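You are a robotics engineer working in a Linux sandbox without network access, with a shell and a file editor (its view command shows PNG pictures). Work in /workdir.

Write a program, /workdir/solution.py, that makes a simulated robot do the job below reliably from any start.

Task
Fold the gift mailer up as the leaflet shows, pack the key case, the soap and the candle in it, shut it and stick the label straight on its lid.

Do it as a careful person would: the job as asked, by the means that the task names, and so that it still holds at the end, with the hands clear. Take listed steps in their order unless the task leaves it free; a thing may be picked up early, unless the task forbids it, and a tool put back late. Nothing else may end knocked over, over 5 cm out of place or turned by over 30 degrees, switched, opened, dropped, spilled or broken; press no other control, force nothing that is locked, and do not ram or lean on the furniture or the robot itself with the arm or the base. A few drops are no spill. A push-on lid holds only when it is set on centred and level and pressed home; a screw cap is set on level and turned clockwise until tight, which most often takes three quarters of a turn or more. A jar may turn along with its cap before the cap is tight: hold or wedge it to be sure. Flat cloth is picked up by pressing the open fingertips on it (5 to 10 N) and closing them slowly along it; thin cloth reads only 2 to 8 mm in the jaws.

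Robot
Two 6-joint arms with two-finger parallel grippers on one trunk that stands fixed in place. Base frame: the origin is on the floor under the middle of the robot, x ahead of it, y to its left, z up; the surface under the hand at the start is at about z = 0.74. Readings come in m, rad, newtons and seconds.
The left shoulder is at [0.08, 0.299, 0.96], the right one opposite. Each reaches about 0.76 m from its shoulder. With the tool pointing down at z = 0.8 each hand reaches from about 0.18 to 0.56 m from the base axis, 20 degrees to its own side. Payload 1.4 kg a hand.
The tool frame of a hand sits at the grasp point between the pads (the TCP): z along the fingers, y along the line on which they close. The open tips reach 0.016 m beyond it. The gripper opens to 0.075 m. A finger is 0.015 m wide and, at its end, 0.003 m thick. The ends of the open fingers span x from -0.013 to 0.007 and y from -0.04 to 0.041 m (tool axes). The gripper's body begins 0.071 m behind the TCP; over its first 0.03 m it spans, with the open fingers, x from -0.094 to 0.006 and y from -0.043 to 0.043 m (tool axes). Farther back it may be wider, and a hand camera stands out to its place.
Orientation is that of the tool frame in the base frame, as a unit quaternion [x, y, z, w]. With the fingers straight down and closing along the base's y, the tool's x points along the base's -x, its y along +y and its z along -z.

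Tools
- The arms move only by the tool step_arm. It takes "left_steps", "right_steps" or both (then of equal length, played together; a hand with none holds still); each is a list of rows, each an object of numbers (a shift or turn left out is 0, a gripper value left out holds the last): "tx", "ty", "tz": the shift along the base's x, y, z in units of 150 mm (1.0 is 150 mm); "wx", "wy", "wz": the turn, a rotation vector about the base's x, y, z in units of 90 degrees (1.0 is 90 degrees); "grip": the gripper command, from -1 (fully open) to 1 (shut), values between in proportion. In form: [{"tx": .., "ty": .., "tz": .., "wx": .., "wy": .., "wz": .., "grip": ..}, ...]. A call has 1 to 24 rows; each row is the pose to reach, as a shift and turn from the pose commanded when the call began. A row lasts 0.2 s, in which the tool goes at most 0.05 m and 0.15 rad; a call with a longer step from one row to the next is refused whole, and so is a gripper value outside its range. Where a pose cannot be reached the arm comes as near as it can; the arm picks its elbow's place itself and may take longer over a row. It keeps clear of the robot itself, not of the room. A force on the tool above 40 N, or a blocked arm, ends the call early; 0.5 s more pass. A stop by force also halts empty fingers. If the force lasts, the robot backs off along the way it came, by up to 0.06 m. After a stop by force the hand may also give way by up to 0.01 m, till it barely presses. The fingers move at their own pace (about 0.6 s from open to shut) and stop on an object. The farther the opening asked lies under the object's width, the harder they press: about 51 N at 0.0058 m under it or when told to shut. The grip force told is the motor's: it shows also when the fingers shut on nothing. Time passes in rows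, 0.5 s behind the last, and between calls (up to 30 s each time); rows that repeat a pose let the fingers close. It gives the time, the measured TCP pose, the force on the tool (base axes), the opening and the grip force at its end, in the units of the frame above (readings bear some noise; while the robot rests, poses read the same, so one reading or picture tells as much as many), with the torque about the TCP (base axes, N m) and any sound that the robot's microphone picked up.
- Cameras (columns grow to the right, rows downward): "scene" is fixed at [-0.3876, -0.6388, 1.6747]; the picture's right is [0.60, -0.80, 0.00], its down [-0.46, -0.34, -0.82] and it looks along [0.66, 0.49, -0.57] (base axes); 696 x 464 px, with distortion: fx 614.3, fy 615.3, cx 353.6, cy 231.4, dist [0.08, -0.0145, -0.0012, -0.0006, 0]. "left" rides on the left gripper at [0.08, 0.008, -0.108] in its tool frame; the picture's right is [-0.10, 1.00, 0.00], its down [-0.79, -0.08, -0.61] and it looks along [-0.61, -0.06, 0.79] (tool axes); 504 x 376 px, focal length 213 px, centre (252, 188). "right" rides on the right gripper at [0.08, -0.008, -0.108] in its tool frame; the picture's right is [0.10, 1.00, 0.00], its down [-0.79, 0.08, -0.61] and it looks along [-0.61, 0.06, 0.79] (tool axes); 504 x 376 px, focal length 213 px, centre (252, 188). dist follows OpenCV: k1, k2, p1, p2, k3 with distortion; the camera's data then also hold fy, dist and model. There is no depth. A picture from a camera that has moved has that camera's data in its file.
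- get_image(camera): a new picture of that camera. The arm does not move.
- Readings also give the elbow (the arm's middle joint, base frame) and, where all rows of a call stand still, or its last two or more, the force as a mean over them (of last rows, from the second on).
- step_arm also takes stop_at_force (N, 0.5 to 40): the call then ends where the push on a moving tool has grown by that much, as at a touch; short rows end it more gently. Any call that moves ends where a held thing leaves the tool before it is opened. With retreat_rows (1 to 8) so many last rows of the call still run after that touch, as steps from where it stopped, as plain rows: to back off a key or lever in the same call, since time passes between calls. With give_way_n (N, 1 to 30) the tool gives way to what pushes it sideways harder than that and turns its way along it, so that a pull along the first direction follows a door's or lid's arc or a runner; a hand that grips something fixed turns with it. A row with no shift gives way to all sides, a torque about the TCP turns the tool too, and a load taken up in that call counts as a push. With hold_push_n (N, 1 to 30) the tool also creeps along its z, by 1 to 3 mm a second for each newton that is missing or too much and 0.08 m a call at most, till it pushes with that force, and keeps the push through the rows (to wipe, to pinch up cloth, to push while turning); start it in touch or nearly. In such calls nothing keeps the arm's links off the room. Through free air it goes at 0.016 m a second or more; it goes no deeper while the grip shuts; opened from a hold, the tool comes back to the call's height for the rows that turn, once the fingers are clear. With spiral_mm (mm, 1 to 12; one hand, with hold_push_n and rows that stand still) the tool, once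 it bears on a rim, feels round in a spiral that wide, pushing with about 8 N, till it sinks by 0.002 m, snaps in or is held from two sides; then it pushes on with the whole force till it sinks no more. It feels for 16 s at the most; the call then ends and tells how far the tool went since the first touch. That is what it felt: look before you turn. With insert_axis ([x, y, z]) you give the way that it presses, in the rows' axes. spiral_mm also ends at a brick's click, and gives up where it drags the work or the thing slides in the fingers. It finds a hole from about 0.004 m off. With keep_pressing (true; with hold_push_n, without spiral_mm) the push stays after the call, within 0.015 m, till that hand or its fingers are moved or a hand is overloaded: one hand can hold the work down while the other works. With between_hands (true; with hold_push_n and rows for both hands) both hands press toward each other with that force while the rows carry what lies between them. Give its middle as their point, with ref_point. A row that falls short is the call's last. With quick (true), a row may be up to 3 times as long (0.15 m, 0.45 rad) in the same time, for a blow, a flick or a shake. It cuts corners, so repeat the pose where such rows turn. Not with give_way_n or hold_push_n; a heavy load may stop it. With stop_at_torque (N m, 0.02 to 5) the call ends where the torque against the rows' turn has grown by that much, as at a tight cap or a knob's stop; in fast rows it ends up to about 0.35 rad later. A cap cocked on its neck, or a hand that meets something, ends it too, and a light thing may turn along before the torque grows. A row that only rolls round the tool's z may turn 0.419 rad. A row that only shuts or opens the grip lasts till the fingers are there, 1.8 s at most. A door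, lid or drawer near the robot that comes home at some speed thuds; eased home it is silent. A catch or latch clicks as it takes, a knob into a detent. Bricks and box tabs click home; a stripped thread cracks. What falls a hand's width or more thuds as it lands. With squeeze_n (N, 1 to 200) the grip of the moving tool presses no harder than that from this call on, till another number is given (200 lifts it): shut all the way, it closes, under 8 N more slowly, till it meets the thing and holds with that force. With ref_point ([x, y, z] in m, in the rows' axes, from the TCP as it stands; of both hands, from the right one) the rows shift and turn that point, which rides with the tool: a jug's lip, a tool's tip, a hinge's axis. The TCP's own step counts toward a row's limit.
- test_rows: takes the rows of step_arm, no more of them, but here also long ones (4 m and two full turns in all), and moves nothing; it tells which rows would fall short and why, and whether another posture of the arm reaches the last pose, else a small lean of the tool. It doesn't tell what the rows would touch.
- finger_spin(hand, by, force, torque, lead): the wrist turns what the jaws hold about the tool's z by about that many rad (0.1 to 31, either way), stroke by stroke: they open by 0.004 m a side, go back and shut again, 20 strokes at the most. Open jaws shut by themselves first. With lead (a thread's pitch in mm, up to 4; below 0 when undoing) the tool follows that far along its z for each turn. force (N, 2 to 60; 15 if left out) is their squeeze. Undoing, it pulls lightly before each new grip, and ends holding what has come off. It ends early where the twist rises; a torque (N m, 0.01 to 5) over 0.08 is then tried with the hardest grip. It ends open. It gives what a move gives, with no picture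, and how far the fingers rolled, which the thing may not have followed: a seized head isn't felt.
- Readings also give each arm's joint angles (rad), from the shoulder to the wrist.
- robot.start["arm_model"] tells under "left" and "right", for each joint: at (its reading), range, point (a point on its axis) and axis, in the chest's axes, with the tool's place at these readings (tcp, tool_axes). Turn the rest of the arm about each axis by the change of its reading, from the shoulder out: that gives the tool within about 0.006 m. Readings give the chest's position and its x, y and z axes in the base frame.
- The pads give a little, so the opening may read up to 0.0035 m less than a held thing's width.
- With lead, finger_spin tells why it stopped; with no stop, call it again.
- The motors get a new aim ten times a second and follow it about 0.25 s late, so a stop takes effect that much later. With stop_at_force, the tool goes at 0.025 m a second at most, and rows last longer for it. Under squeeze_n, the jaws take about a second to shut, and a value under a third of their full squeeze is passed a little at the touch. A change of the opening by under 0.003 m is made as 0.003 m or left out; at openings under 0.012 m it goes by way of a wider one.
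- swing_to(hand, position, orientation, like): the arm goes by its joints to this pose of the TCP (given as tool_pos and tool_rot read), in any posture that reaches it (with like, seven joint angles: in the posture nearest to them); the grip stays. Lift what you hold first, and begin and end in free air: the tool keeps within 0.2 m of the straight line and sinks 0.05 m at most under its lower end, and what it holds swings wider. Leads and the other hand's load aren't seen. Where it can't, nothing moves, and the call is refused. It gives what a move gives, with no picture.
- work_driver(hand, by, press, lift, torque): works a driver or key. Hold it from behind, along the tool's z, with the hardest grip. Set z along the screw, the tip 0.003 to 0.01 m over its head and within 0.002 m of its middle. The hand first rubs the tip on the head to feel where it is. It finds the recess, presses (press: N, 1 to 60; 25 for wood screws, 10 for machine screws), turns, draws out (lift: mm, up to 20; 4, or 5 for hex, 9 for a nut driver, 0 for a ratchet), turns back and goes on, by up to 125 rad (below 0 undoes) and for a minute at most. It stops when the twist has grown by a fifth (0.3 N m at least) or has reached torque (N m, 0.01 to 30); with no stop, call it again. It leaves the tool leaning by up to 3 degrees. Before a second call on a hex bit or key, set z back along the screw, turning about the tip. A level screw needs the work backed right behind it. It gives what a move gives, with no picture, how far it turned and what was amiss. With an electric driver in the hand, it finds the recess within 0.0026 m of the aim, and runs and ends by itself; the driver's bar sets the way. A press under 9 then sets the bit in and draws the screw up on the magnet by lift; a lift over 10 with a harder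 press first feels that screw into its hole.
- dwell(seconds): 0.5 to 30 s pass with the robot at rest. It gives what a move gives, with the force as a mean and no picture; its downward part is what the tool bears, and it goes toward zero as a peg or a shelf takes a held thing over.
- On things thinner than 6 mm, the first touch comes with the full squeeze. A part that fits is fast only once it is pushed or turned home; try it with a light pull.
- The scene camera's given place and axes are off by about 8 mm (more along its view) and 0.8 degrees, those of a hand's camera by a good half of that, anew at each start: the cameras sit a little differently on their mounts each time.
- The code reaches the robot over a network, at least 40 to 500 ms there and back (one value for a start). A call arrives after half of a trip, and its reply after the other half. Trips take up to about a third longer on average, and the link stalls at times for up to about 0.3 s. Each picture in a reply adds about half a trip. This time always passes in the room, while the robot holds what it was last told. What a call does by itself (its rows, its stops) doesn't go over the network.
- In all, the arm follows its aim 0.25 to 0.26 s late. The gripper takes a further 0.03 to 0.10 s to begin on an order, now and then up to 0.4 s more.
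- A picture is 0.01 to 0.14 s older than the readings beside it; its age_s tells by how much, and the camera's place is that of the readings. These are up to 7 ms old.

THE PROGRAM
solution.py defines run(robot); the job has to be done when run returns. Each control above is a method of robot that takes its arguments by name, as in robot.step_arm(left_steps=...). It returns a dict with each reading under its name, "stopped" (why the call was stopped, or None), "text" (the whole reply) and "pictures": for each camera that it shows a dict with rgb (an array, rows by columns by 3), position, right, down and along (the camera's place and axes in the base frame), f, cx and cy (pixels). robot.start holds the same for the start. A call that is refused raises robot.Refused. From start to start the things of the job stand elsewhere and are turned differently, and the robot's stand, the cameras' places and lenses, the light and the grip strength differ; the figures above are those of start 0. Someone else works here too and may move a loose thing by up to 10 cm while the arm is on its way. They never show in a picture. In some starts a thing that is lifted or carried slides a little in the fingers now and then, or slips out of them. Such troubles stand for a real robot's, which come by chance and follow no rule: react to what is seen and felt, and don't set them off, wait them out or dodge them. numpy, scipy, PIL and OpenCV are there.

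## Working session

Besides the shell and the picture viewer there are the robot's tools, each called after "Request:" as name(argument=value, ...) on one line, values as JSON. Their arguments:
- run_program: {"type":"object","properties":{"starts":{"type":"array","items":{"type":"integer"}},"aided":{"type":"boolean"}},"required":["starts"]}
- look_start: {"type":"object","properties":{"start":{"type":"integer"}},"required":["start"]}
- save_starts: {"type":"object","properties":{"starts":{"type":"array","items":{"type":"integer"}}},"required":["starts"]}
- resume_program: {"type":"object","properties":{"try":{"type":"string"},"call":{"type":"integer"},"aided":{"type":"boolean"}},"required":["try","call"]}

Start 0 reads:
time: 0.0
left_tool_pos: [0.2712, 0.2897, 1.0007]
left_tool_rot: [0.001, 1.0, 0.002, 0.004]
left_wrist_force: [0.7, 0.8, 0.7]
left_moment: [0.02, 0.04, 0.03]
left_opening: 0.075
left_grip_force: 0.0
left_joint angles: [0.044, -0.07, 0.0, 1.81, 1.393, 1.574, 0.042]
left_elbow: [0.0622, 0.3, 1.223]
right_tool_pos: [0.2713, -0.039, 0.9769]
right_tool_rot: [-0.001, 1.0, -0.001, 0.002]
right_wrist_force: [0.4, 0.8, -0.1]
right_moment: [0.0, -0.01, -0.03]
right_opening: 0.075
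right_grip_force: 0.1
right_joint angles: [0.799, 0.358, 0.0, 1.414, 1.368, 1.574, 0.796]
right_elbow: [0.1379, -0.2191, 1.207]
chest position: [-0.0001, -0.0, 0.9599]
chest axes: [[1.0, 0.0, 0.0], [0.0, 1.0, 0.0], [0.0, 0.0, 1.0]]
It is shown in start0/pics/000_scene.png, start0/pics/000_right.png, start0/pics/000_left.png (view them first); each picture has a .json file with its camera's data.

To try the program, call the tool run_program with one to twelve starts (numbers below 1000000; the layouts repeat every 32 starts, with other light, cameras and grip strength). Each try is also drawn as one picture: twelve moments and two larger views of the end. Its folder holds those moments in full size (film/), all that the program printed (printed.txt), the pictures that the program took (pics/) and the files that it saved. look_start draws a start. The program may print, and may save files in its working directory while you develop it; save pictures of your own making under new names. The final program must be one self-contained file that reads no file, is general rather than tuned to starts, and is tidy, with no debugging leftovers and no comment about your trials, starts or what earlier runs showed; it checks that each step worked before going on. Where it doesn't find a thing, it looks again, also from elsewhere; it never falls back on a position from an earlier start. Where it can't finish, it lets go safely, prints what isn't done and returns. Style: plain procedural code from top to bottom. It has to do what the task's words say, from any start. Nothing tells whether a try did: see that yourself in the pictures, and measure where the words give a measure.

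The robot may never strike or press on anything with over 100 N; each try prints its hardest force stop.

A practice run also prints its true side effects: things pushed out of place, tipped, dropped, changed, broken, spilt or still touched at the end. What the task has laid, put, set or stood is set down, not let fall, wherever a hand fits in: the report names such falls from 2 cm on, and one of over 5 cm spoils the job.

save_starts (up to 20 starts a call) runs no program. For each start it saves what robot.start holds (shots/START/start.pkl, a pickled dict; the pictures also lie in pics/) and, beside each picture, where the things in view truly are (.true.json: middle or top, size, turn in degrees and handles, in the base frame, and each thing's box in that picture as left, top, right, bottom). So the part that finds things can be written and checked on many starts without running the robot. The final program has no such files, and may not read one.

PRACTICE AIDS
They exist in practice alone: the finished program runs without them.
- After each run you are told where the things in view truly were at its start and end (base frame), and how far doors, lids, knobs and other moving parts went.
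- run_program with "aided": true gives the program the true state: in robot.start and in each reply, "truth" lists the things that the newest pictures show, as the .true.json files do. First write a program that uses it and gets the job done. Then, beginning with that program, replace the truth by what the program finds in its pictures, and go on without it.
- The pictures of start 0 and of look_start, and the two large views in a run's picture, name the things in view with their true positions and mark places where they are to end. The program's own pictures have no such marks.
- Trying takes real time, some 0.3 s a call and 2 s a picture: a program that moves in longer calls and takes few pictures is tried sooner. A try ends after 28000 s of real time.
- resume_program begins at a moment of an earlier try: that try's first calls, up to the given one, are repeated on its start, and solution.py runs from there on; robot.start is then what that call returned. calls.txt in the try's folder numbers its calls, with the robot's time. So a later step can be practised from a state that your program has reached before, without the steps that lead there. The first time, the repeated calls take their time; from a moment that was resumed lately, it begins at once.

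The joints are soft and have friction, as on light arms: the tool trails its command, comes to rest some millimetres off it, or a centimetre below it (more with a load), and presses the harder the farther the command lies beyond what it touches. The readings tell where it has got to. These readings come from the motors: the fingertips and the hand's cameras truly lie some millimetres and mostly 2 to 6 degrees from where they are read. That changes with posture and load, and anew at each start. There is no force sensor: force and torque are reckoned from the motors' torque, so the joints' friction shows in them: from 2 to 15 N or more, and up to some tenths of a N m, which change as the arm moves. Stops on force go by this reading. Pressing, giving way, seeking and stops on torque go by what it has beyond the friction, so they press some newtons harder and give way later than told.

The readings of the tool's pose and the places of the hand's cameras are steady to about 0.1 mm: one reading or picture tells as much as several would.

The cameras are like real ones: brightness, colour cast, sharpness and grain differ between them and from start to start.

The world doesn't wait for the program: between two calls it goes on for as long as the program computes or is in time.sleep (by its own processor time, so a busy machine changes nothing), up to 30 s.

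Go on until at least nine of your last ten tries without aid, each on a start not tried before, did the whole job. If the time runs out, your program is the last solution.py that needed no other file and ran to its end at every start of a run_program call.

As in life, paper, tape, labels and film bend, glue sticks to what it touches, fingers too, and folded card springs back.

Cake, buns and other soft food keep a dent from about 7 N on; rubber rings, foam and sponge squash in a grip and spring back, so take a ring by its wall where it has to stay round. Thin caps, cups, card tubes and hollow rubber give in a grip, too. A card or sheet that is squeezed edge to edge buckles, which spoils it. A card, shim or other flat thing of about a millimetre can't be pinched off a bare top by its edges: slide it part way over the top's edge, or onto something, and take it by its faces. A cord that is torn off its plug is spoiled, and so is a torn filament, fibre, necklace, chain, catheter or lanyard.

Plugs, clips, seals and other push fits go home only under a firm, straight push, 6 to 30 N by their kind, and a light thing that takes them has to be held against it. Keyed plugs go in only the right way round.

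```bash
cd /workdir; ls -laR . | head -60; cat start0/pics/*.json; nproc; free -g; python3 -c "import numpy, scipy, cv2, PIL; print(numpy.__version__, scipy.__version__, cv2.__version__, PIL.__version__)"; pip list 2>/dev/null
```

```text
.:
total 16
drwxr-xr-x  4 agent agent 4096 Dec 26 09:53 .
drwxr-xr-x 22 root  root  4096 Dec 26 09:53 ..
drwxr-xr-x  2 agent agent 4096 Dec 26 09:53 pics
drwxr-xr-x  3 agent agent 4096 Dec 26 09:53 start0

./pics:
total 8
drwxr-xr-x 2 agent agent 4096 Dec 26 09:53 .
drwxr-xr-x 4 agent agent 4096 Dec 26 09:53 ..

./start0:
total 12
drwxr-xr-x 3 agent agent 4096 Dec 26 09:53 .
drwxr-xr-x 4 agent agent 4096 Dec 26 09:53 ..
drwxr-xr-x 2 agent agent 4096 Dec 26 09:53 pics

./start0/pics:
total 956
drwxr-xr-x 2 agent agent   4096 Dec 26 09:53 .
drwxr-xr-x 3 agent agent   4096 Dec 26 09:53 ..
-rw-r--r-- 1 agent agent    199 Jan  1  1970 000_left.json
-rw-r--r-- 1 agent agent 257308 Jan  1  1970 000_left.png
-rw-r--r-- 1 agent agent    197 Jan  1  1970 000_right.json
-rw-r--r-- 1 agent agent 275325 Jan  1  1970 000_right.png
-rw-r--r-- 1 agent agent    276 Jan  1  1970 000_scene.json
-rw-r--r-- 1 agent agent 420050 Jan  1  1970 000_scene.png
{"position": [0.1901, 0.2967, 1.1085], "right": [0.0983, 0.9951, 0.0031], "down": [0.7805, -0.0791, 0.6201], "along": [0.6174, -0.0586, -0.7845], "f": 212.7, "cx": 252.0, "cy": 188.0, "age_s": 0.035}{"position": [0.1909, -0.0473, 1.0846], "right": [-0.0996, 0.995, -0.0024], "down": [0.7837, 0.08, 0.6159], "along": [0.6131, 0.0595, -0.7878], "f": 212.7, "cx": 252.0, "cy": 188.0, "age_s": 0.042}{"position": [-0.3876, -0.6388, 1.6747], "right": [0.5957, -0.8032, 0.0], "down": [-0.46, -0.3412, -0.8198], "along": [0.6584, 0.4884, -0.5727], "f": 614.3, "cx": 353.6, "cy": 231.4, "fy": 615.3, "dist": [0.08, -0.0145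, -0.0012, -0.0006, 0], "model": "radial", "age_s": 0.056}2
               total        used        free      shared  buff/cache   available
Mem:               3           0           3           0           0           3
Swap:              0           0           0
2.3.5 1.16.1 4.12.0 12.3.0
```

View /workdir/start0/pics/000_scene.png

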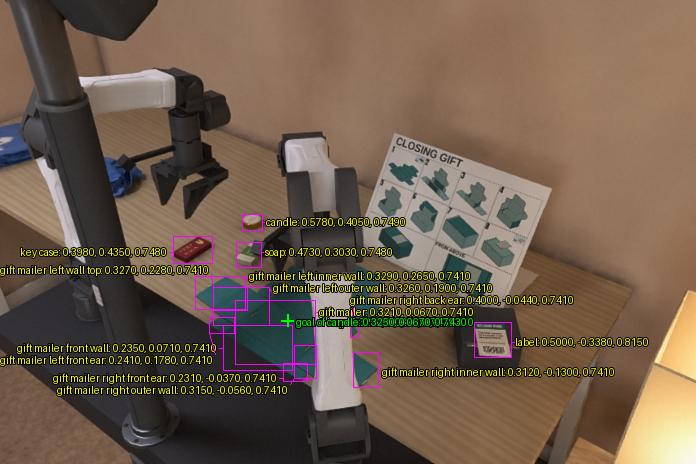

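View /workdir/start0/pics/000_right.png

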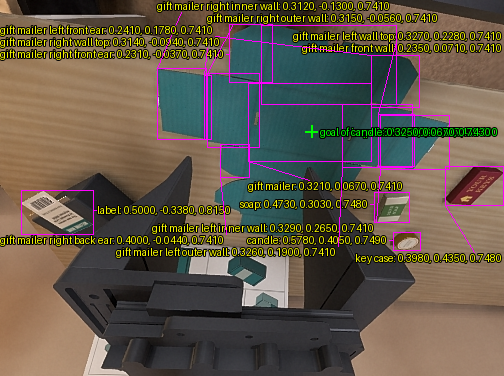

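View /workdir/start0/pics/000_left.png

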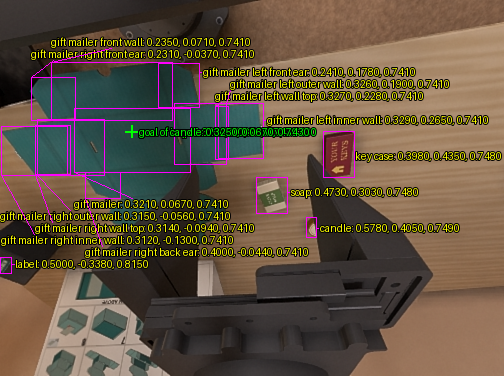

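Request:
save_starts(starts=[0,1,2,3,4,5,6,7,8,9,10,11,12,13,14,15])

```text
shots/0: start.pkl, pics/000_scene.true.json, pics/000_right.true.json, pics/000_left.true.json
shots/1: start.pkl, pics/000_scene.true.json, pics/000_right.true.json, pics/000_left.true.json
shots/2: start.pkl, pics/000_scene.true.json, pics/000_right.true.json, pics/000_left.true.json
shots/3: start.pkl, pics/000_scene.true.json, pics/000_right.true.json, pics/000_left.true.json
shots/4: start.pkl, pics/000_scene.true.json, pics/000_right.true.json, pics/000_left.true.json
shots/5: start.pkl, pics/000_scene.true.json, pics/000_right.true.json, pics/000_left.true.json
shots/6: start.pkl, pics/000_scene.true.json, pics/000_right.true.json, pics/000_left.true.json
shots/7: start.pkl, pics/000_scene.true.json, pics/000_right.true.json, pics/000_left.true.json
shots/8: start.pkl, pics/000_scene.true.json, pics/000_right.true.json, pics/000_left.true.json
shots/9: start.pkl, pics/000_scene.true.json, pics/000_right.true.json, pics/000_left.true.json
shots/10: start.pkl, pics/000_scene.true.json, pics/000_right.true.json, pics/000_left.true.json
shots/11: start.pkl, pics/000_scene.true.json, pics/000_right.true.json, pics/000_left.true.json
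shots/12: start.pkl, pics/000_scene.true.json, pics/000_right.true.json, pics/000_left.true.json
shots/13: start.pkl, pics/000_scene.true.json, pics/000_right.true.json, pics/000_left.true.json
shots/14: start.pkl, pics/000_scene.true.json, pics/000_right.true.json, pics/000_left.true.json
shots/15: start.pkl, pics/000_scene.true.json, pics/000_right.true.json, pics/000_left.true.json
```

Request:
look_start(start=1)

```text
time: 0.0
left_tool_pos: [0.2887, 0.2682, 1.0266]
left_tool_rot: [0.001, 1.0, -0.001, -0.003]
left_wrist_force: [0.1, 0.4, 0.0]
left_moment: [0.02, 0.01, -0.02]
left_opening: 0.075
left_grip_force: 0.0
left_joint angles: [0.115, 0.028, 0.0, 1.613, 1.506, 1.569, 0.113]
left_elbow: [0.087, 0.2972, 1.2239]
right_tool_pos: [0.306, -0.3827, 0.954]
right_tool_rot: [0.002, 1.0, -0.003, -0.001]
right_wrist_force: [0.4, -0.9, -0.2]
right_moment: [0.01, 0.01, -0.02]
right_opening: 0.075
right_grip_force: 0.1
right_joint angles: [-0.274, 0.117, 0.0, 1.806, 1.218, 1.578, -0.271]
right_elbow: [0.109, -0.3141, 1.222]
chest position: [0.0001, -0.0001, 0.9599]
chest axes: [[1.0, -0.0002, 0.0], [0.0002, 1.0, 0.0], [0.0, 0.0, 1.0]]
pictures: runs/002_start1/pics/000_scene.png, runs/002_start1/pics/000_right.png, runs/002_start1/pics/000_left.png
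```

```bash
cd /workdir; ls -R shots/0; cat shots/0/pics/000_scene.true.json; echo; python3 -c "
import pickle
d=pickle.load(open('shots/0/start.pkl','rb'))
for k,v in d.items():
    if k=='pictures':
        for c,p in v.items(): print(c,{a:(b if a!='rgb' else b.shape) for a,b in p.items()})
    else: print(k,repr(v))
"
```

```text
shots/0:
pics
start.pkl

shots/0/pics:
000_left.json
000_left.png
000_left.true.json
000_right.json
000_right.png
000_right.true.json
000_scene.json
000_scene.png
000_scene.true.json
{"time_s": 0.0, "things": [{"name": "gift mailer", "centre": [0.321, 0.067, 0.741], "size": [0.176, 0.103, 0.003], "yaw": -92.0, "tilt": 0, "foot_top_z": [0.74, 0.743], "box": [235, 300, 315, 364]}, {"name": "key case", "centre": [0.398, 0.435, 0.748], "size": [0.085, 0.048, 0.017], "yaw": -178.0, "tilt": 0, "foot_top_z": [0.74, 0.757], "box": [173, 236, 212, 263]}, {"name": "gift mailer inside", "top": [0.325, 0.067, 0.743], "size": [0.132, 0.076], "yaw": -92.0}, {"name": "soap", "centre": [0.473, 0.303, 0.748], "size": [0.075, 0.046, 0.017], "yaw": -167.0, "tilt": 0, "foot_top_z": [0.74, 0.757], "box": [236, 242, 261, 267]}, {"name": "candle", "centre": [0.578, 0.405, 0.749], "size": [0.054, 0.054, 0.018], "yaw": -177.0, "tilt": 0, "foot_top_z": [0.74, 0.758], "box": [242, 214, 262, 230]}, {"name": "label", "centre": [0.5, -0.338, 0.815], "size": [0.06, 0.09, 0.0], "yaw": -56.0, "tilt": 0, "foot_top_z": [0.814, 0.816], "box": [474, 322, 511, 357]}, {"name": "gift mailer right front ear", "centre": [0.231, -0.037, 0.741], "handles": [[0.234, -0.054, 0.741]], "moves": "turns", "axis": [-1.0, 0.04, 0.0], "pivot": [0.23, -0.014, 0.741], "now": -0.0, "shut_open": [90.0, 0.0], "box": [283, 363, 307, 381]}, {"name": "gift mailer right outer wall", "centre": [0.315,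 -0.056, 0.741], "moves": "turns", "axis": [-1.0, 0.04, 0.0], "pivot": [0.317, -0.021, 0.741], "now": -0.0, "shut_open": [90.0, 0.0], "box": [294, 345, 316, 378]}, {"name": "gift mailer right wall top", "centre": [0.314, -0.094, 0.741], "moves": "turns", "axis": [-1.0, 0.04, 0.0], "pivot": [0.314, -0.09, 0.741], "now": -0.0, "shut_open": [90.0, 0.0]}, {"name": "gift mailer right inner wall", "centre": [0.312, -0.13, 0.741], "handles": [[0.311, -0.157, 0.741]], "moves": "turns", "axis": [-1.0, 0.04, 0.0], "pivot": [0.313, -0.097, 0.741], "now": -0.0, "shut_open": [90.0, 0.0], "box": [353, 352, 378, 387]}, {"name": "gift mailer front wall", "centre": [0.235, 0.071, 0.741], "moves": "turns", "axis": [0.04, 1.0, 0.0], "pivot": [0.269, 0.069, 0.741], "now": -0.0, "shut_open": [90.0, 0.0], "box": [223, 325, 292, 370]}, {"name": "gift mailer left inner wall", "centre": [0.329, 0.265, 0.741], "handles": [[0.33, 0.291, 0.741]], "moves": "turns", "axis": [1.0, -0.04, 0.0], "pivot": [0.328, 0.231, 0.741], "now": -0.0, "shut_open": [90.0, 0.0], "box": [195, 276, 245, 309]}, {"name": "gift mailer right back ear", "centre": [0.4, -0.044, 0.741], "handles": [[0.396, -0.061, 0.741]], "moves": "turns", "axis": [-1.0, 0.04, 0.0], "pivot": [0.404, -0.021, 0.741], "now": 0.0, "shut_open": [90.0, 0.0], "box": [350, 321, 358, 337]}, {"name": "gift mailer left wall top", "centre": [0.327, 0.228, 0.741], "moves": "turns", "axis": [1.0, -0.04, 0.0], "pivot": [0.327, 0.224, 0.741], "now": -0.0, "shut_open": [90.0, 0.0], "box": [213, 287, 247, 310]}, {"name": "gift mailer left outer wall", "centre": [0.326, 0.19, 0.741], "moves": "turns", "axis": [1.0, -0.04, 0.0], "pivot": [0.324, 0.155, 0.741], "now": -0.0, "shut_open": [90.0, 0.0], "box": [213, 287, 269, 325]}, {"name": "gift mailer left front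 ear", "centre": [0.241, 0.178, 0.741], "handles": [[0.245, 0.195, 0.741]], "moves": "turns", "axis": [1.0, -0.04, 0.0], "pivot": [0.238, 0.156, 0.741], "now": -0.0, "shut_open": [90.0, 0.0], "box": [209, 317, 234, 333]}]}
stopped None
text 'time: 0.0\nleft_tool_pos: [0.2712, 0.2897, 1.0007]\nleft_tool_rot: [0.001, 1.0, 0.002, 0.004]\nleft_wrist_force: [0.7, 0.8, 0.7]\nleft_moment: [0.02, 0.04, 0.03]\nleft_opening: 0.075\nleft_grip_force: 0.0\nleft_joint angles: [0.044, -0.07, 0.0, 1.81, 1.393, 1.574, 0.042]\nleft_elbow: [0.0622, 0.3, 1.223]\nright_tool_pos: [0.2713, -0.039, 0.9769]\nright_tool_rot: [-0.001, 1.0, -0.001, 0.002]\nright_wrist_force: [0.4, 0.8, -0.1]\nright_moment: [0.0, -0.01, -0.03]\nright_opening: 0.075\nright_grip_force: 0.1\nright_joint angles: [0.799, 0.358, 0.0, 1.414, 1.368, 1.574, 0.796]\nright_elbow: [0.1379, -0.2191, 1.207]\nchest position: [-0.0001, -0.0, 0.9599]\nchest axes: [[1.0, 0.0, 0.0], [0.0, 1.0, 0.0], [0.0, 0.0, 1.0]]'
time 0.0
left_tool_pos [0.2712, 0.2897, 1.0007]
left_tool_rot [0.001, 1.0, 0.002, 0.004]
left_wrist_force [0.7, 0.8, 0.7]
left_moment [0.02, 0.04, 0.03]
left_opening 0.075
left_grip_force 0.0
left_joint angles [0.044, -0.07, 0.0, 1.81, 1.393, 1.574, 0.042]
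left_elbow [0.0622, 0.3, 1.223]
right_tool_pos [0.2713, -0.039, 0.9769]
right_tool_rot [-0.001, 1.0, -0.001, 0.002]
right_wrist_force [0.4, 0.8, -0.1]
right_moment [0.0, -0.01, -0.03]
right_opening 0.075
right_grip_force 0.1
right_joint angles [0.799, 0.358, 0.0, 1.414, 1.368, 1.574, 0.796]
right_elbow [0.1379, -0.2191, 1.207]
chest position [-0.0001, -0.0, 0.9599]
chest axes [[1.0, 0.0, 0.0], [0.0, 1.0, 0.0], [0.0, 0.0, 1.0]]
scene {'position': array([-0.3876, -0.6388,  1.6747]), 'right': array([ 0.5957, -0.8032,  0.    ]), 'down': array([-0.46  , -0.3412, -0.8198]), 'along': array([ 0.6584,  0.4884, -0.5727]), 'f': 614.3, 'cx': 353.6, 'cy': 231.4, 'fy': 615.3, 'dist': array([ 0.08  , -0.0145, -0.0012, -0.0006,  0.    ]), 'model': 'radial', 'age_s': 0.056, 'rgb': (464, 696, 3)}
right {'position': array([ 0.1909, -0.0473,  1.0846]), 'right': array([-0.0996,  0.995 , -0.0024]), 'down': array([0.7837, 0.08  , 0.6159]), 'along': array([ 0.6131,  0.0595, -0.7878]), 'f': 212.7, 'cx': 252.0, 'cy': 188.0, 'age_s': 0.042, 'rgb': (376, 504, 3)}
left {'position': array([0.1901, 0.2967, 1.1085]), 'right': array([0.0983, 0.9951, 0.0031]), 'down': array([ 0.7805, -0.0791,  0.6201]), 'along': array([ 0.6174, -0.0586, -0.7845]), 'f': 212.7, 'cx': 252.0, 'cy': 188.0, 'age_s': 0.035, 'rgb': (376, 504, 3)}
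arm_model {'left': {'at': [0.04294, -0.06999, 0.0, 1.80956, 1.3926, 1.57429, 0.04206], 'range': [[-2.58309, 3.01942], [-1.53589, 2.05949], [0.0, 0.0], [0.03491, 3.05433], [-1.53589, 1.53589], [0.03491, 3.10669], [-2.05949, 2.05949]], 'point': [[0.06, 0.3, -0.0409], [0.08, 0.2991, 0.0], [0.08, 0.2991, 0.0], [0.0616, 0.2999, 0.2634], [0.3129, 0.2891, 0.2813], [0.3531, 0.2874, 0.2077], [0.3139, 0.2892, 0.172]], 'axis': [[0.0, 0.0, -1.0], [0.0429, 0.9991, 0.0], [0.0, 0.0, 0.0], [0.0429, 0.9991, 0.0], [0.0429, 0.9991, 0.0], [0.999, -0.0429, 0.0093], [-0.0094, -0.0031, 1.0]], 'slides': [False, False, False, False, False, False, False], 'tcp': [0.2712, 0.2897, 0.0406], 'tool_axes': [[-1.0, 0.0009, -0.0094], [0.0009, 1.0, 0.0031], [0.0094, 0.0031, -1.0]]}, 'right': {'at': [0.79884, 0.35797, 0.0, 1.41337, 1.36834, 1.57446, 0.79657], 'range': [[-2.58309, 3.01942], [-1.53589, 2.05949], [0.0, 0.0], [0.03491, 3.05433], [-1.53589, 1.53589], [0.03491, 3.10669], [-2.05949, 2.05949]], 'point': [[0.06, -0.3, -0.0409], [0.0739, -0.2857, 0.0], [0.0739, -0.2857, 0.0], [0.1385, -0.2194, 0.2473], [0.3143, -0.0388, 0.2573], [0.342, -0.0104, 0.1833], [0.3145, -0.0387, 0.148]], 'axis': [[0.0, 0.0, 1.0], [-0.7165, 0.6976, 0.0], [0.0, 0.0, 0.0], [-0.7165, 0.6976, 0.0], [-0.7165, 0.6976, 0.0], [-0.6976, -0.7165, -0.002], [0.004, -0.0011, -1.0]], 'slides': [False, False, False, False, False, False, False], 'tcp': [0.2711, -0.039, 0.0168], 'tool_axes': [[-1.0, -0.0023, -0.0039], [-0.0023, 1.0, -0.0011], [0.004, -0.0011, -1.0]]}}
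```

View /workdir/runs/002_start1/pics/000_scene.png

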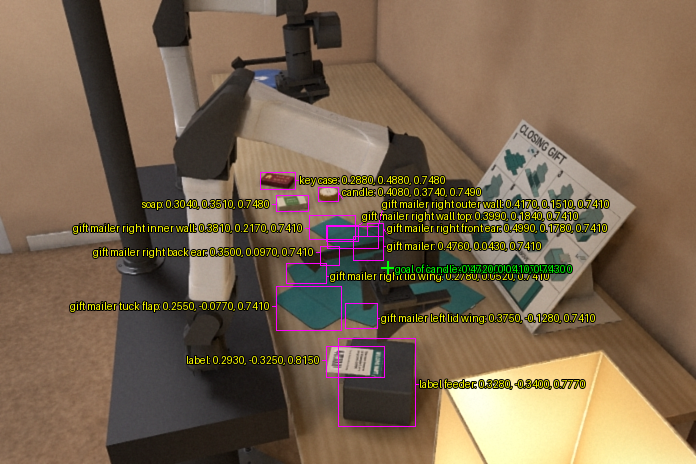

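Request:
save_starts(starts=[16,17,18,19,20,21,22,23,24,25,26,27,28,29,30,31])

```text
shots/16: start.pkl, pics/000_scene.true.json, pics/000_right.true.json, pics/000_left.true.json
shots/17: start.pkl, pics/000_scene.true.json, pics/000_right.true.json, pics/000_left.true.json
shots/18: start.pkl, pics/000_scene.true.json, pics/000_right.true.json, pics/000_left.true.json
shots/19: start.pkl, pics/000_scene.true.json, pics/000_right.true.json, pics/000_left.true.json
shots/20: start.pkl, pics/000_scene.true.json, pics/000_right.true.json, pics/000_left.true.json
shots/21: start.pkl, pics/000_scene.true.json, pics/000_right.true.json, pics/000_left.true.json
shots/22: start.pkl, pics/000_scene.true.json, pics/000_right.true.json, pics/000_left.true.json
shots/23: start.pkl, pics/000_scene.true.json, pics/000_right.true.json, pics/000_left.true.json
shots/24: start.pkl, pics/000_scene.true.json, pics/000_right.true.json, pics/000_left.true.json
shots/25: start.pkl, pics/000_scene.true.json, pics/000_right.true.json, pics/000_left.true.json
shots/26: start.pkl, pics/000_scene.true.json, pics/000_right.true.json, pics/000_left.true.json
shots/27: start.pkl, pics/000_scene.true.json, pics/000_right.true.json, pics/000_left.true.json
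shots/28: start.pkl, pics/000_scene.true.json, pics/000_right.true.json, pics/000_left.true.json
shots/29: start.pkl, pics/000_scene.true.json, pics/000_right.true.json, pics/000_left.true.json
shots/30: start.pkl, pics/000_scene.true.json, pics/000_right.true.json, pics/000_left.true.json
shots/31: start.pkl, pics/000_scene.true.json, pics/000_right.true.json, pics/000_left.true.json
```

```bash
cd /workdir; cat > /tmp/summ.py <<'E'
import json,glob,pickle
for s in range(32):
    T={}
    for c in ['scene','left','right']:
        try:
            for t in json.load(open(f'shots/{s}/pics/000_{c}.true.json'))['things']: T[t['name']]=t
        except Exception as e: pass
    d=pickle.load(open(f'shots/{s}/start.pkl','rb'))
    print(s, 'cam',d['pictures']['scene']['position'], 'L',d['left_tool_pos'],'R',d['right_tool_pos'],'chest',d['chest position'])
    for n,t in T.items():
        if 'size' in t: print('    ',n,t.get('centre',t.get('top')),t['size'],t['yaw'])
E
python3 /tmp/summ.py
```

```text
0 cam [-0.3876 -0.6388  1.6747] L [0.2712, 0.2897, 1.0007] R [0.2713, -0.039, 0.9769] chest [-0.0001, -0.0, 0.9599]
     gift mailer [0.321, 0.067, 0.741] [0.176, 0.103, 0.003] -92.0
     key case [0.398, 0.435, 0.748] [0.085, 0.048, 0.017] -178.0
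     gift mailer inside [0.325, 0.067, 0.743] [0.132, 0.076] -92.0
     soap [0.473, 0.303, 0.748] [0.075, 0.046, 0.017] -167.0
     candle [0.578, 0.405, 0.749] [0.054, 0.054, 0.018] -177.0
     label [0.5, -0.338, 0.815] [0.06, 0.09, 0.0] -56.0
1 cam [ 0.0889 -1.0632  1.5387] L [0.2887, 0.2682, 1.0266] R [0.306, -0.3827, 0.954] chest [0.0001, -0.0001, 0.9599]
     gift mailer [0.476, 0.043, 0.741] [0.176, 0.103, 0.003] 119.0
     key case [0.288, 0.488, 0.748] [0.085, 0.048, 0.017] -33.0
     gift mailer inside [0.472, 0.041, 0.743] [0.132, 0.076] 119.0
     soap [0.304, 0.351, 0.748] [0.075, 0.046, 0.017] -180.0
     candle [0.408, 0.374, 0.749] [0.054, 0.054, 0.018] -90.0
     label [0.293, -0.325, 0.815] [0.06, 0.09, 0.0] -112.0
     label feeder [0.328, -0.34, 0.777] [0.12, 0.118, 0.075] -112.0
2 cam [0.3522 0.5531 1.5419] L [0.2808, 0.1806, 1.0209] R [0.274, -0.4417, 0.9974] chest [-0.0001, 0.0001, 0.9601]
     gift mailer [0.467, -0.006, 0.741] [0.176, 0.103, 0.003] -172.0
     key case [0.645, 0.223, 0.748] [0.085, 0.048, 0.017] 25.0
     gift mailer inside [0.468, -0.01, 0.743] [0.132, 0.076] -172.0
     soap [0.367, 0.237, 0.748] [0.075, 0.046, 0.017] -67.0
     candle [0.548, 0.293, 0.749] [0.054, 0.054, 0.018] 170.0
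     label [0.562, -0.402, 0.815] [0.06, 0.09, 0.0] -117.0
     label feeder [0.595, -0.42, 0.777] [0.12, 0.118, 0.075] -117.0
3 cam [0.2353 0.6574 1.6447] L [0.2957, 0.5598, 0.9563] R [0.3121, -0.1182, 0.9959] chest [0.0001, -0.0001, 0.9601]
     gift mailer [0.372, -0.022, 0.741] [0.176, 0.103, 0.003] -97.0
     key case [0.589, 0.3, 0.748] [0.085, 0.048, 0.017] -3.0
     gift mailer inside [0.376, -0.023, 0.743] [0.132, 0.076] -97.0
     soap [0.569, 0.208, 0.748] [0.075, 0.046, 0.017] 38.0
     candle [0.601, 0.417, 0.749] [0.054, 0.054, 0.018] 88.0
     label [0.491, -0.403, 0.815] [0.06, 0.09, 0.0] -60.0
4 cam [ 0.1473 -0.5336  1.5958] L [0.3176, 0.3047, 0.9892] R [0.3089, -0.3706, 0.9531] chest [-0.0001, -0.0001, 0.9601]
     gift mailer [0.378, 0.089, 0.741] [0.176, 0.103, 0.003] -72.0
     key case [0.446, 0.409, 0.748] [0.085, 0.048, 0.017] 5.0
     gift mailer inside [0.382, 0.091, 0.743] [0.132, 0.076] -72.0
     soap [0.615, 0.397, 0.748] [0.075, 0.046, 0.017] 32.0
     candle [0.33, 0.457, 0.749] [0.054, 0.054, 0.018] 157.0
     label [0.498, -0.233, 0.815] [0.06, 0.09, 0.0] -118.0
     label feeder [0.531, -0.251, 0.777] [0.12, 0.118, 0.075] -118.0
5 cam [ 0.0113 -1.2608  1.9587] L [0.3213, 0.5307, 0.9559] R [0.315, -0.1112, 0.9557] chest [0.0, -0.0001, 0.96]
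     gift mailer [0.414, -0.116, 0.741] [0.176, 0.103, 0.003] -89.0
     key case [0.344, 0.245, 0.748] [0.085, 0.048, 0.017] 83.0
     gift mailer inside [0.418, -0.116, 0.743] [0.132, 0.076] -89.0
     soap [0.564, 0.192, 0.748] [0.075, 0.046, 0.017] -46.0
     candle [0.441, 0.399, 0.749] [0.054, 0.054, 0.018] 160.0
     label [0.502, -0.415, 0.815] [0.06, 0.09, 0.0] -96.0
6 cam [-0.4084  0.938   2.1107] L [0.314, 0.3952, 0.955] R [0.3099, -0.3651, 0.952] chest [0.0001, 0.0001, 0.96]
     gift mailer [0.352, 0.099, 0.741] [0.176, 0.103, 0.003] -125.0
     key case [0.255, 0.297, 0.748] [0.085, 0.048, 0.017] 90.0
     gift mailer inside [0.355, 0.097, 0.743] [0.132, 0.076] -125.0
     soap [0.598, 0.379, 0.748] [0.075, 0.046, 0.017] -8.0
     candle [0.323, 0.426, 0.749] [0.054, 0.054, 0.018] -84.0
     label [0.284, -0.25, 0.815] [0.06, 0.09, 0.0] -116.0
     label feeder [0.318, -0.267, 0.777] [0.12, 0.118, 0.075] -116.0
     cream table lamp [0.41, -0.7, 0.777] [0.283, 0.203, 0.535] -90.0
7 cam [0.2403 0.0136 1.845 ] L [0.3567, 0.3496, 0.9555] R [0.2705, -0.0447, 0.9551] chest [0.0001, 0.0001, 0.9601]
     gift mailer [0.425, 0.04, 0.741] [0.176, 0.103, 0.003] -83.0
     key case [0.408, 0.523, 0.748] [0.085, 0.048, 0.017] -42.0
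     gift mailer inside [0.429, 0.04, 0.743] [0.132, 0.076] -83.0
     soap [0.423, 0.375, 0.748] [0.075, 0.046, 0.017] 59.0
     candle [0.671, 0.258, 0.749] [0.054, 0.054, 0.018] 16.0
     label [0.389, -0.262, 0.815] [0.06, 0.09, 0.0] -114.0
     label feeder [0.424, -0.278, 0.777] [0.12, 0.118, 0.075] -114.0
8 cam [ 0.1474 -0.584   1.4472] L [0.2556, 0.3836, 0.9982] R [0.2727, 0.014, 0.9783] chest [0.0, 0.0, 0.96]
     gift mailer [0.481, 0.203, 0.741] [0.176, 0.103, 0.003] 95.0
     key case [0.345, 0.467, 0.748] [0.085, 0.048, 0.017] -170.0
     gift mailer inside [0.477, 0.203, 0.743] [0.132, 0.076] 95.0
     soap [0.332, 0.374, 0.748] [0.075, 0.046, 0.017] 135.0
     candle [0.479, 0.528, 0.749] [0.054, 0.054, 0.018] -120.0
     label [0.429, -0.271, 0.815] [0.06, 0.09, 0.0] -112.0
9 cam [ 0.1814 -0.5377  1.6685] L [0.3299, 0.2161, 0.9558] R [0.2887, -0.417, 0.9531] chest [0.0, 0.0001, 0.9601]
     gift mailer [0.353, 0.012, 0.741] [0.176, 0.103, 0.003] -91.0
     key case [0.653, 0.314, 0.748] [0.085, 0.048, 0.017] 112.0
     gift mailer inside [0.357, 0.012, 0.743] [0.132, 0.076] -91.0
     soap [0.425, 0.365, 0.748] [0.075, 0.046, 0.017] 13.0
     candle [0.485, 0.252, 0.749] [0.054, 0.054, 0.018] -59.0
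     label [0.29, -0.354, 0.815] [0.06, 0.09, 0.0] -105.0
     label feeder [0.327, -0.364, 0.777] [0.12, 0.118, 0.075] -105.0
10 cam [ 0.0206 -0.9797  1.6302] L [0.2366, 0.4877, 1.0261] R [0.3157, -0.1089, 0.9857] chest [0.0001, 0.0002, 0.9602]
     gift mailer [0.361, -0.027, 0.741] [0.176, 0.103, 0.003] -71.0
     key case [0.428, 0.368, 0.748] [0.085, 0.048, 0.017] 158.0
     gift mailer inside [0.365, -0.026, 0.743] [0.132, 0.076] -71.0
     soap [0.412, 0.246, 0.748] [0.075, 0.046, 0.017] 176.0
     candle [0.524, 0.257, 0.749] [0.054, 0.054, 0.018] 3.0
     label [0.453, -0.392, 0.815] [0.06, 0.09, 0.0] -102.0
11 cam [0.3104 0.8824 1.4068] L [0.2165, 0.5093, 0.9555] R [0.3242, -0.0833, 0.9556] chest [-0.0001, 0.0, 0.9602]
     gift mailer [0.464, 0.027, 0.741] [0.176, 0.103, 0.003] -104.0
     key case [0.62, 0.368, 0.748] [0.085, 0.048, 0.017] 164.0
     gift mailer inside [0.468, 0.026, 0.743] [0.132, 0.076] -104.0
     soap [0.405, 0.405, 0.748] [0.075, 0.046, 0.017] 95.0
     candle [0.484, 0.346, 0.749] [0.054, 0.054, 0.018] -18.0
     label [0.56, -0.335, 0.815] [0.06, 0.09, 0.0] -123.0
12 cam [0.1088 0.773  1.9952] L [0.2596, 0.5902, 0.9563] R [0.2697, -0.0465, 0.9553] chest [-0.0001, -0.0001, 0.96]
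     gift mailer [0.516, 0.061, 0.741] [0.176, 0.103, 0.003] 56.0
     key case [0.411, 0.34, 0.748] [0.085, 0.048, 0.017] 39.0
     gift mailer inside [0.512, 0.063, 0.743] [0.132, 0.076] 56.0
     soap [0.561, 0.443, 0.748] [0.075, 0.046, 0.017] 36.0
     candle [0.638, 0.348, 0.749] [0.054, 0.054, 0.018] -111.0
     label [0.511, -0.317, 0.815] [0.06, 0.09, 0.0] -113.0
13 cam [ 0.2576 -0.5452  1.6433] L [0.2821, 0.57, 0.9554] R [0.2871, -0.4223, 1.0047] chest [-0.0001, 0.0002, 0.96]
     gift mailer [0.387, 0.0, 0.741] [0.176, 0.103, 0.003] -65.0
     key case [0.411, 0.332, 0.748] [0.085, 0.048, 0.017] 5.0
     gift mailer inside [0.391, 0.001, 0.743] [0.132, 0.076] -65.0
     soap [0.641, 0.354, 0.748] [0.075, 0.046, 0.017] -138.0
     candle [0.594, 0.242, 0.749] [0.054, 0.054, 0.018] 72.0
     label [0.397, -0.33, 0.815] [0.06, 0.09, 0.0] -115.0
     label feeder [0.432, -0.346, 0.777] [0.12, 0.118, 0.075] -115.0
14 cam [ 0.2116 -0.7262  1.3589] L [0.2493, 0.4765, 1.0059] R [0.3085, -0.1276, 0.9882] chest [-0.0001, -0.0002, 0.96]
     gift mailer [0.403, -0.046, 0.741] [0.176, 0.103, 0.003] -108.0
     key case [0.521, 0.32, 0.748] [0.085, 0.048, 0.017] -33.0
     gift mailer inside [0.407, -0.048, 0.743] [0.132, 0.076] -108.0
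     soap [0.334, 0.28, 0.748] [0.075, 0.046, 0.017] 174.0
     candle [0.573, 0.096, 0.749] [0.054, 0.054, 0.018] 165.0
     label [0.491, -0.334, 0.815] [0.06, 0.09, 0.0] -66.0
15 cam [-0.0198  1.1445  1.5651] L [0.2478, 0.3084, 0.9879] R [0.2723, 0.0215, 0.9557] chest [0.0001, 0.0002, 0.96]
     gift mailer [0.358, 0.109, 0.741] [0.176, 0.103, 0.003] -122.0
     key case [0.294, 0.474, 0.748] [0.085, 0.048, 0.017] 132.0
     gift mailer inside [0.362, 0.107, 0.743] [0.132, 0.076] -122.0
     soap [0.353, 0.351, 0.748] [0.075, 0.046, 0.017] 12.0
     candle [0.544, 0.344, 0.749] [0.054, 0.054, 0.018] -167.0
     label [0.463, -0.249, 0.815] [0.06, 0.09, 0.0] -119.0
16 cam [ 0.2051 -0.519   1.6436] L [0.3586, 0.165, 0.9558] R [0.3091, -0.1258, 0.9557] chest [0.0001, -0.0, 0.9601]
     gift mailer [0.463, -0.096, 0.741] [0.176, 0.103, 0.003] 30.0
     key case [0.395, 0.369, 0.748] [0.085, 0.048, 0.017] 85.0
     gift mailer inside [0.461, -0.093, 0.743] [0.132, 0.076] 30.0
     soap [0.601, 0.339, 0.748] [0.075, 0.046, 0.017] 111.0
     candle [0.446, 0.258, 0.749] [0.054, 0.054, 0.018] -54.0
     label [0.383, -0.355, 0.815] [0.06, 0.09, 0.0] -90.0
17 cam [ 0.2342 -0.6649  1.4635] L [0.3081, 0.2474, 0.9898] R [0.2678, -0.0563, 0.9554] chest [0.0, -0.0, 0.9601]
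     gift mailer [0.468, 0.063, 0.741] [0.176, 0.103, 0.003] -139.0
     key case [0.522, 0.274, 0.748] [0.085, 0.048, 0.017] 30.0
     gift mailer inside [0.47, 0.06, 0.743] [0.132, 0.076] -139.0
     soap [0.443, 0.378, 0.748] [0.075, 0.046, 0.017] 22.0
     candle [0.413, 0.268, 0.749] [0.054, 0.054, 0.018] 1.0
     label [0.446, -0.336, 0.815] [0.06, 0.09, 0.0] -95.0
18 cam [0.1874 0.9007 1.7231] L [0.3483, 0.1872, 0.9556] R [0.3282, -0.5225, 0.955] chest [0.0, -0.0002, 0.96]
     gift mailer [0.457, -0.085, 0.741] [0.176, 0.103, 0.003] -44.0
     key case [0.525, 0.188, 0.748] [0.085, 0.048, 0.017] -87.0
     gift mailer inside [0.46, -0.082, 0.743] [0.132, 0.076] -44.0
     soap [0.395, 0.202, 0.748] [0.075, 0.046, 0.017] -121.0
     candle [0.408, 0.318, 0.749] [0.054, 0.054, 0.018] 171.0
     label [0.521, -0.437, 0.815] [0.06, 0.09, 0.0] -88.0
     label feeder [0.558, -0.435, 0.777] [0.12, 0.118, 0.075] -88.0
19 cam [0.192  0.8265 1.3979] L [0.2985, 0.2575, 0.9944] R [0.2707, -0.0393, 0.9556] chest [-0.0, 0.0001, 0.96]
     gift mailer [0.361, 0.072, 0.741] [0.176, 0.103, 0.003] -133.0
     key case [0.305, 0.404, 0.748] [0.085, 0.048, 0.017] 79.0
     gift mailer inside [0.364, 0.069, 0.743] [0.132, 0.076] -133.0
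     soap [0.299, 0.292, 0.748] [0.075, 0.046, 0.017] -121.0
     candle [0.564, 0.305, 0.749] [0.054, 0.054, 0.018] -82.0
     label [0.45, -0.269, 0.815] [0.06, 0.09, 0.0] -59.0
20 cam [ 0.1446 -0.9389  1.7687] L [0.3197, 0.2318, 1.0163] R [0.3155, -0.1086, 0.9558] chest [-0.0, 0.0001, 0.9599]
     gift mailer [0.398, -0.003, 0.741] [0.176, 0.103, 0.003] -112.0
     key case [0.644, 0.333, 0.748] [0.085, 0.048, 0.017] 51.0
     gift mailer inside [0.402, -0.004, 0.743] [0.132, 0.076] -112.0
     soap [0.573, 0.223, 0.748] [0.075, 0.046, 0.017] -123.0
     candle [0.351, 0.306, 0.749] [0.054, 0.054, 0.018] -173.0
     label [0.383, -0.386, 0.815] [0.06, 0.09, 0.0] -112.0
21 cam [0.2203 0.2094 1.8127] L [0.3681, 0.2286, 0.9555] R [0.2698, -0.0435, 0.9557] chest [-0.0, -0.0, 0.9599]
     gift mailer [0.354, -0.015, 0.741] [0.176, 0.103, 0.003] -85.0
     key case [0.286, 0.32, 0.748] [0.085, 0.048, 0.017] 12.0
     gift mailer inside [0.358, -0.015, 0.743] [0.132, 0.076] -85.0
     soap [0.503, 0.262, 0.748] [0.075, 0.046, 0.017] -178.0
     candle [0.386, 0.45, 0.749] [0.054, 0.054, 0.018] 45.0
     label [0.471, -0.338, 0.815] [0.06, 0.09, 0.0] -76.0
22 cam [ 0.0173 -0.5239  1.6352] L [0.2568, 0.0911, 1.0017] R [0.3169, -0.5352, 0.9556] chest [-0.0001, 0.0002, 0.96]
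     gift mailer [0.424, -0.115, 0.741] [0.176, 0.103, 0.003] -84.0
     key case [0.311, 0.151, 0.748] [0.085, 0.048, 0.017] -135.0
     gift mailer inside [0.428, -0.115, 0.743] [0.132, 0.076] -84.0
     soap [0.307, 0.279, 0.748] [0.075, 0.046, 0.017] -88.0
     candle [0.451, 0.224, 0.749] [0.054, 0.054, 0.018] -50.0
     label [0.447, -0.43, 0.815] [0.06, 0.09, 0.0] -99.0
     label feeder [0.484, -0.436, 0.777] [0.12, 0.118, 0.075] -99.0
23 cam [ 0.1685 -0.4589  1.6249] L [0.3122, 0.2412, 1.0283] R [0.3031, -0.3829, 0.9563] chest [0.0, -0.0, 0.9599]
     gift mailer [0.378, 0.056, 0.741] [0.176, 0.103, 0.003] -115.0
     key case [0.343, 0.363, 0.748] [0.085, 0.048, 0.017] -119.0
     gift mailer inside [0.382, 0.054, 0.743] [0.132, 0.076] -115.0
     soap [0.447, 0.462, 0.748] [0.075, 0.046, 0.017] 143.0
     candle [0.515, 0.32, 0.749] [0.054, 0.054, 0.018] 93.0
     label [0.417, -0.253, 0.815] [0.06, 0.09, 0.0] -74.0
     label feeder [0.453, -0.242, 0.777] [0.12, 0.118, 0.075] -74.0
24 cam [ 0.1414 -0.5573  1.6179] L [0.3206, 0.2326, 1.011] R [0.284, -0.4308, 0.9542] chest [-0.0001, -0.0, 0.9601]
     gift mailer [0.465, -0.065, 0.741] [0.176, 0.103, 0.003] -67.0
     key case [0.355, 0.302, 0.748] [0.085, 0.048, 0.017] 34.0
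     gift mailer inside [0.469, -0.063, 0.743] [0.132, 0.076] -67.0
     soap [0.362, 0.453, 0.748] [0.075, 0.046, 0.017] 96.0
     candle [0.525, 0.272, 0.749] [0.054, 0.054, 0.018] 109.0
     label [0.369, -0.358, 0.815] [0.06, 0.09, 0.0] -61.0
     label feeder [0.402, -0.339, 0.777] [0.12, 0.118, 0.075] -61.0
25 cam [ 0.2098 -0.54    1.606 ] L [0.3451, 0.3899, 0.9555] R [0.3042, -0.3813, 0.9545] chest [-0.0002, -0.0, 0.9599]
     gift mailer [0.392, 0.065, 0.741] [0.176, 0.103, 0.003] -148.0
     key case [0.42, 0.372, 0.748] [0.085, 0.048, 0.017] -119.0
     gift mailer inside [0.394, 0.061, 0.743] [0.132, 0.076] -148.0
     soap [0.493, 0.497, 0.748] [0.075, 0.046, 0.017] 45.0
     candle [0.508, 0.273, 0.749] [0.054, 0.054, 0.018] 72.0
     label [0.269, -0.258, 0.815] [0.06, 0.09, 0.0] -89.0
     label feeder [0.307, -0.257, 0.777] [0.12, 0.118, 0.075] -89.0
     cream table lamp [0.46, -0.7, 0.777] [0.283, 0.203, 0.535] -90.0
26 cam [0.2632 0.7225 1.4635] L [0.3595, 0.1657, 0.9557] R [0.2784, -0.4372, 0.9547] chest [-0.0001, -0.0001, 0.96]
     gift mailer [0.459, -0.051, 0.741] [0.176, 0.103, 0.003] -14.0
     key case [0.605, 0.233, 0.748] [0.085, 0.048, 0.017] 132.0
     gift mailer inside [0.46, -0.047, 0.743] [0.132, 0.076] -14.0
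     soap [0.583, 0.386, 0.748] [0.075, 0.046, 0.017] 147.0
     candle [0.451, 0.36, 0.749] [0.054, 0.054, 0.018] 86.0
     label [0.463, -0.405, 0.815] [0.06, 0.09, 0.0] -86.0
     label feeder [0.501, -0.402, 0.777] [0.12, 0.118, 0.075] -86.0
27 cam [ 0.2636 -0.5399  1.6481] L [0.3022, 0.5493, 0.9551] R [0.2748, -0.4391, 0.9746] chest [0.0001, -0.0001, 0.9599]
     gift mailer [0.415, -0.041, 0.741] [0.176, 0.103, 0.003] -108.0
     key case [0.534, 0.4, 0.748] [0.085, 0.048, 0.017] -76.0
     gift mailer inside [0.418, -0.043, 0.743] [0.132, 0.076] -108.0
     soap [0.575, 0.245, 0.748] [0.075, 0.046, 0.017] 46.0
     candle [0.348, 0.188, 0.749] [0.054, 0.054, 0.018] -71.0
     label [0.54, -0.373, 0.815] [0.06, 0.09, 0.0] -94.0
     label feeder [0.577, -0.376, 0.777] [0.12, 0.118, 0.075] -94.0
28 cam [-0.0776  1.3125  1.8943] L [0.3146, 0.3118, 1.0291] R [0.2716, -0.0302, 0.9558] chest [-0.0001, -0.0001, 0.9598]
     gift mailer [0.437, 0.139, 0.741] [0.176, 0.103, 0.003] -144.0
     key case [0.339, 0.356, 0.748] [0.085, 0.048, 0.017] 76.0
     gift mailer inside [0.439, 0.136, 0.743] [0.132, 0.076] -144.0
     soap [0.502, 0.332, 0.748] [0.075, 0.046, 0.017] 15.0
     candle [0.568, 0.454, 0.749] [0.054, 0.054, 0.018] 62.0
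     label [0.414, -0.324, 0.815] [0.06, 0.09, 0.0] -129.0
29 cam [ 0.1398 -0.4967  1.634 ] L [0.299, 0.2562, 0.9555] R [0.2945, -0.4058, 0.9523] chest [0.0001, -0.0002, 0.9602]
     gift mailer [0.498, -0.004, 0.741] [0.176, 0.103, 0.003] 41.0
     key case [0.37, 0.426, 0.748] [0.085, 0.048, 0.017] 22.0
     gift mailer inside [0.496, -0.001, 0.743] [0.132, 0.076] 41.0
     soap [0.502, 0.461, 0.748] [0.075, 0.046, 0.017] -49.0
     candle [0.621, 0.299, 0.749] [0.054, 0.054, 0.018] -127.0
     label [0.469, -0.273, 0.815] [0.06, 0.09, 0.0] -57.0
     label feeder [0.501, -0.252, 0.777] [0.12, 0.118, 0.075] -57.0
30 cam [ 0.0763 -0.7224  1.4586] L [0.3366, 0.2076, 0.9555] R [0.3146, -0.1114, 0.9555] chest [-0.0, -0.0, 0.96]
     gift mailer [0.316, 0.016, 0.741] [0.176, 0.103, 0.003] -120.0
     key case [0.247, 0.215, 0.748] [0.085, 0.048, 0.017] 93.0
     gift mailer inside [0.319, 0.014, 0.743] [0.132, 0.076] -120.0
     soap [0.549, 0.276, 0.748] [0.075, 0.046, 0.017] 20.0
     candle [0.533, 0.127, 0.749] [0.054, 0.054, 0.018] 9.0
     label [0.43, -0.409, 0.815] [0.06, 0.09, 0.0] -87.0
31 cam [0.2289 0.7022 1.6524] L [0.2512, 0.5913, 0.9563] R [0.2727, -0.0042, 0.956] chest [-0.0002, -0.0, 0.96]
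     gift mailer [0.448, 0.068, 0.741] [0.176, 0.103, 0.003] -78.0
     key case [0.396, 0.369, 0.748] [0.085, 0.048, 0.017] 56.0
     gift mailer inside [0.452, 0.069, 0.743] [0.132, 0.076] -78.0
     soap [0.513, 0.421, 0.748] [0.075, 0.046, 0.017] -156.0
     candle [0.664, 0.354, 0.749] [0.054, 0.054, 0.018] -163.0
     label [0.539, -0.316, 0.815] [0.06, 0.09, 0.0] -53.0
```

```bash
cd /workdir; mkdir -p tools tmp; cat > tools/mont.py <<'E'
import sys,cv2,numpy as np
def mont(ims,cols,w=None):
    h0=max(i.shape[0] for i in ims); w0=max(i.shape[1] for i in ims)
    rows=(len(ims)+cols-1)//cols
    M=np.zeros((rows*h0,cols*w0,3),np.uint8)
    for k,i in enumerate(ims):
        r,c=divmod(k,cols); M[r*h0:r*h0+i.shape[0],c*w0:c*w0+i.shape[1]]=i
    if w: M=cv2.resize(M,(w,int(M.shape[0]*w/M.shape[1])),interpolation=cv2.INTER_AREA)
    return M
if __name__=='__main__':
    out=sys.argv[1]; cols=int(sys.argv[2]); ims=[]
    for f in sys.argv[3:]:
        i=cv2.imread(f); cv2.putText(i,'/'.join(f.split('/')[-3:])[-34:],(3,12),0,0.4,(0,255,255),1); ims.append(i)
    M=mont(ims,cols)
    if M.shape[1]>2000: M=mont(ims,cols,2000)
    cv2.imwrite(out,M)
E
python3 tools/mont.py tmp/m.png 3 shots/{2,3,4,5,7,8,9,12,21}/pics/000_scene.png
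```

```text
(no output)
```

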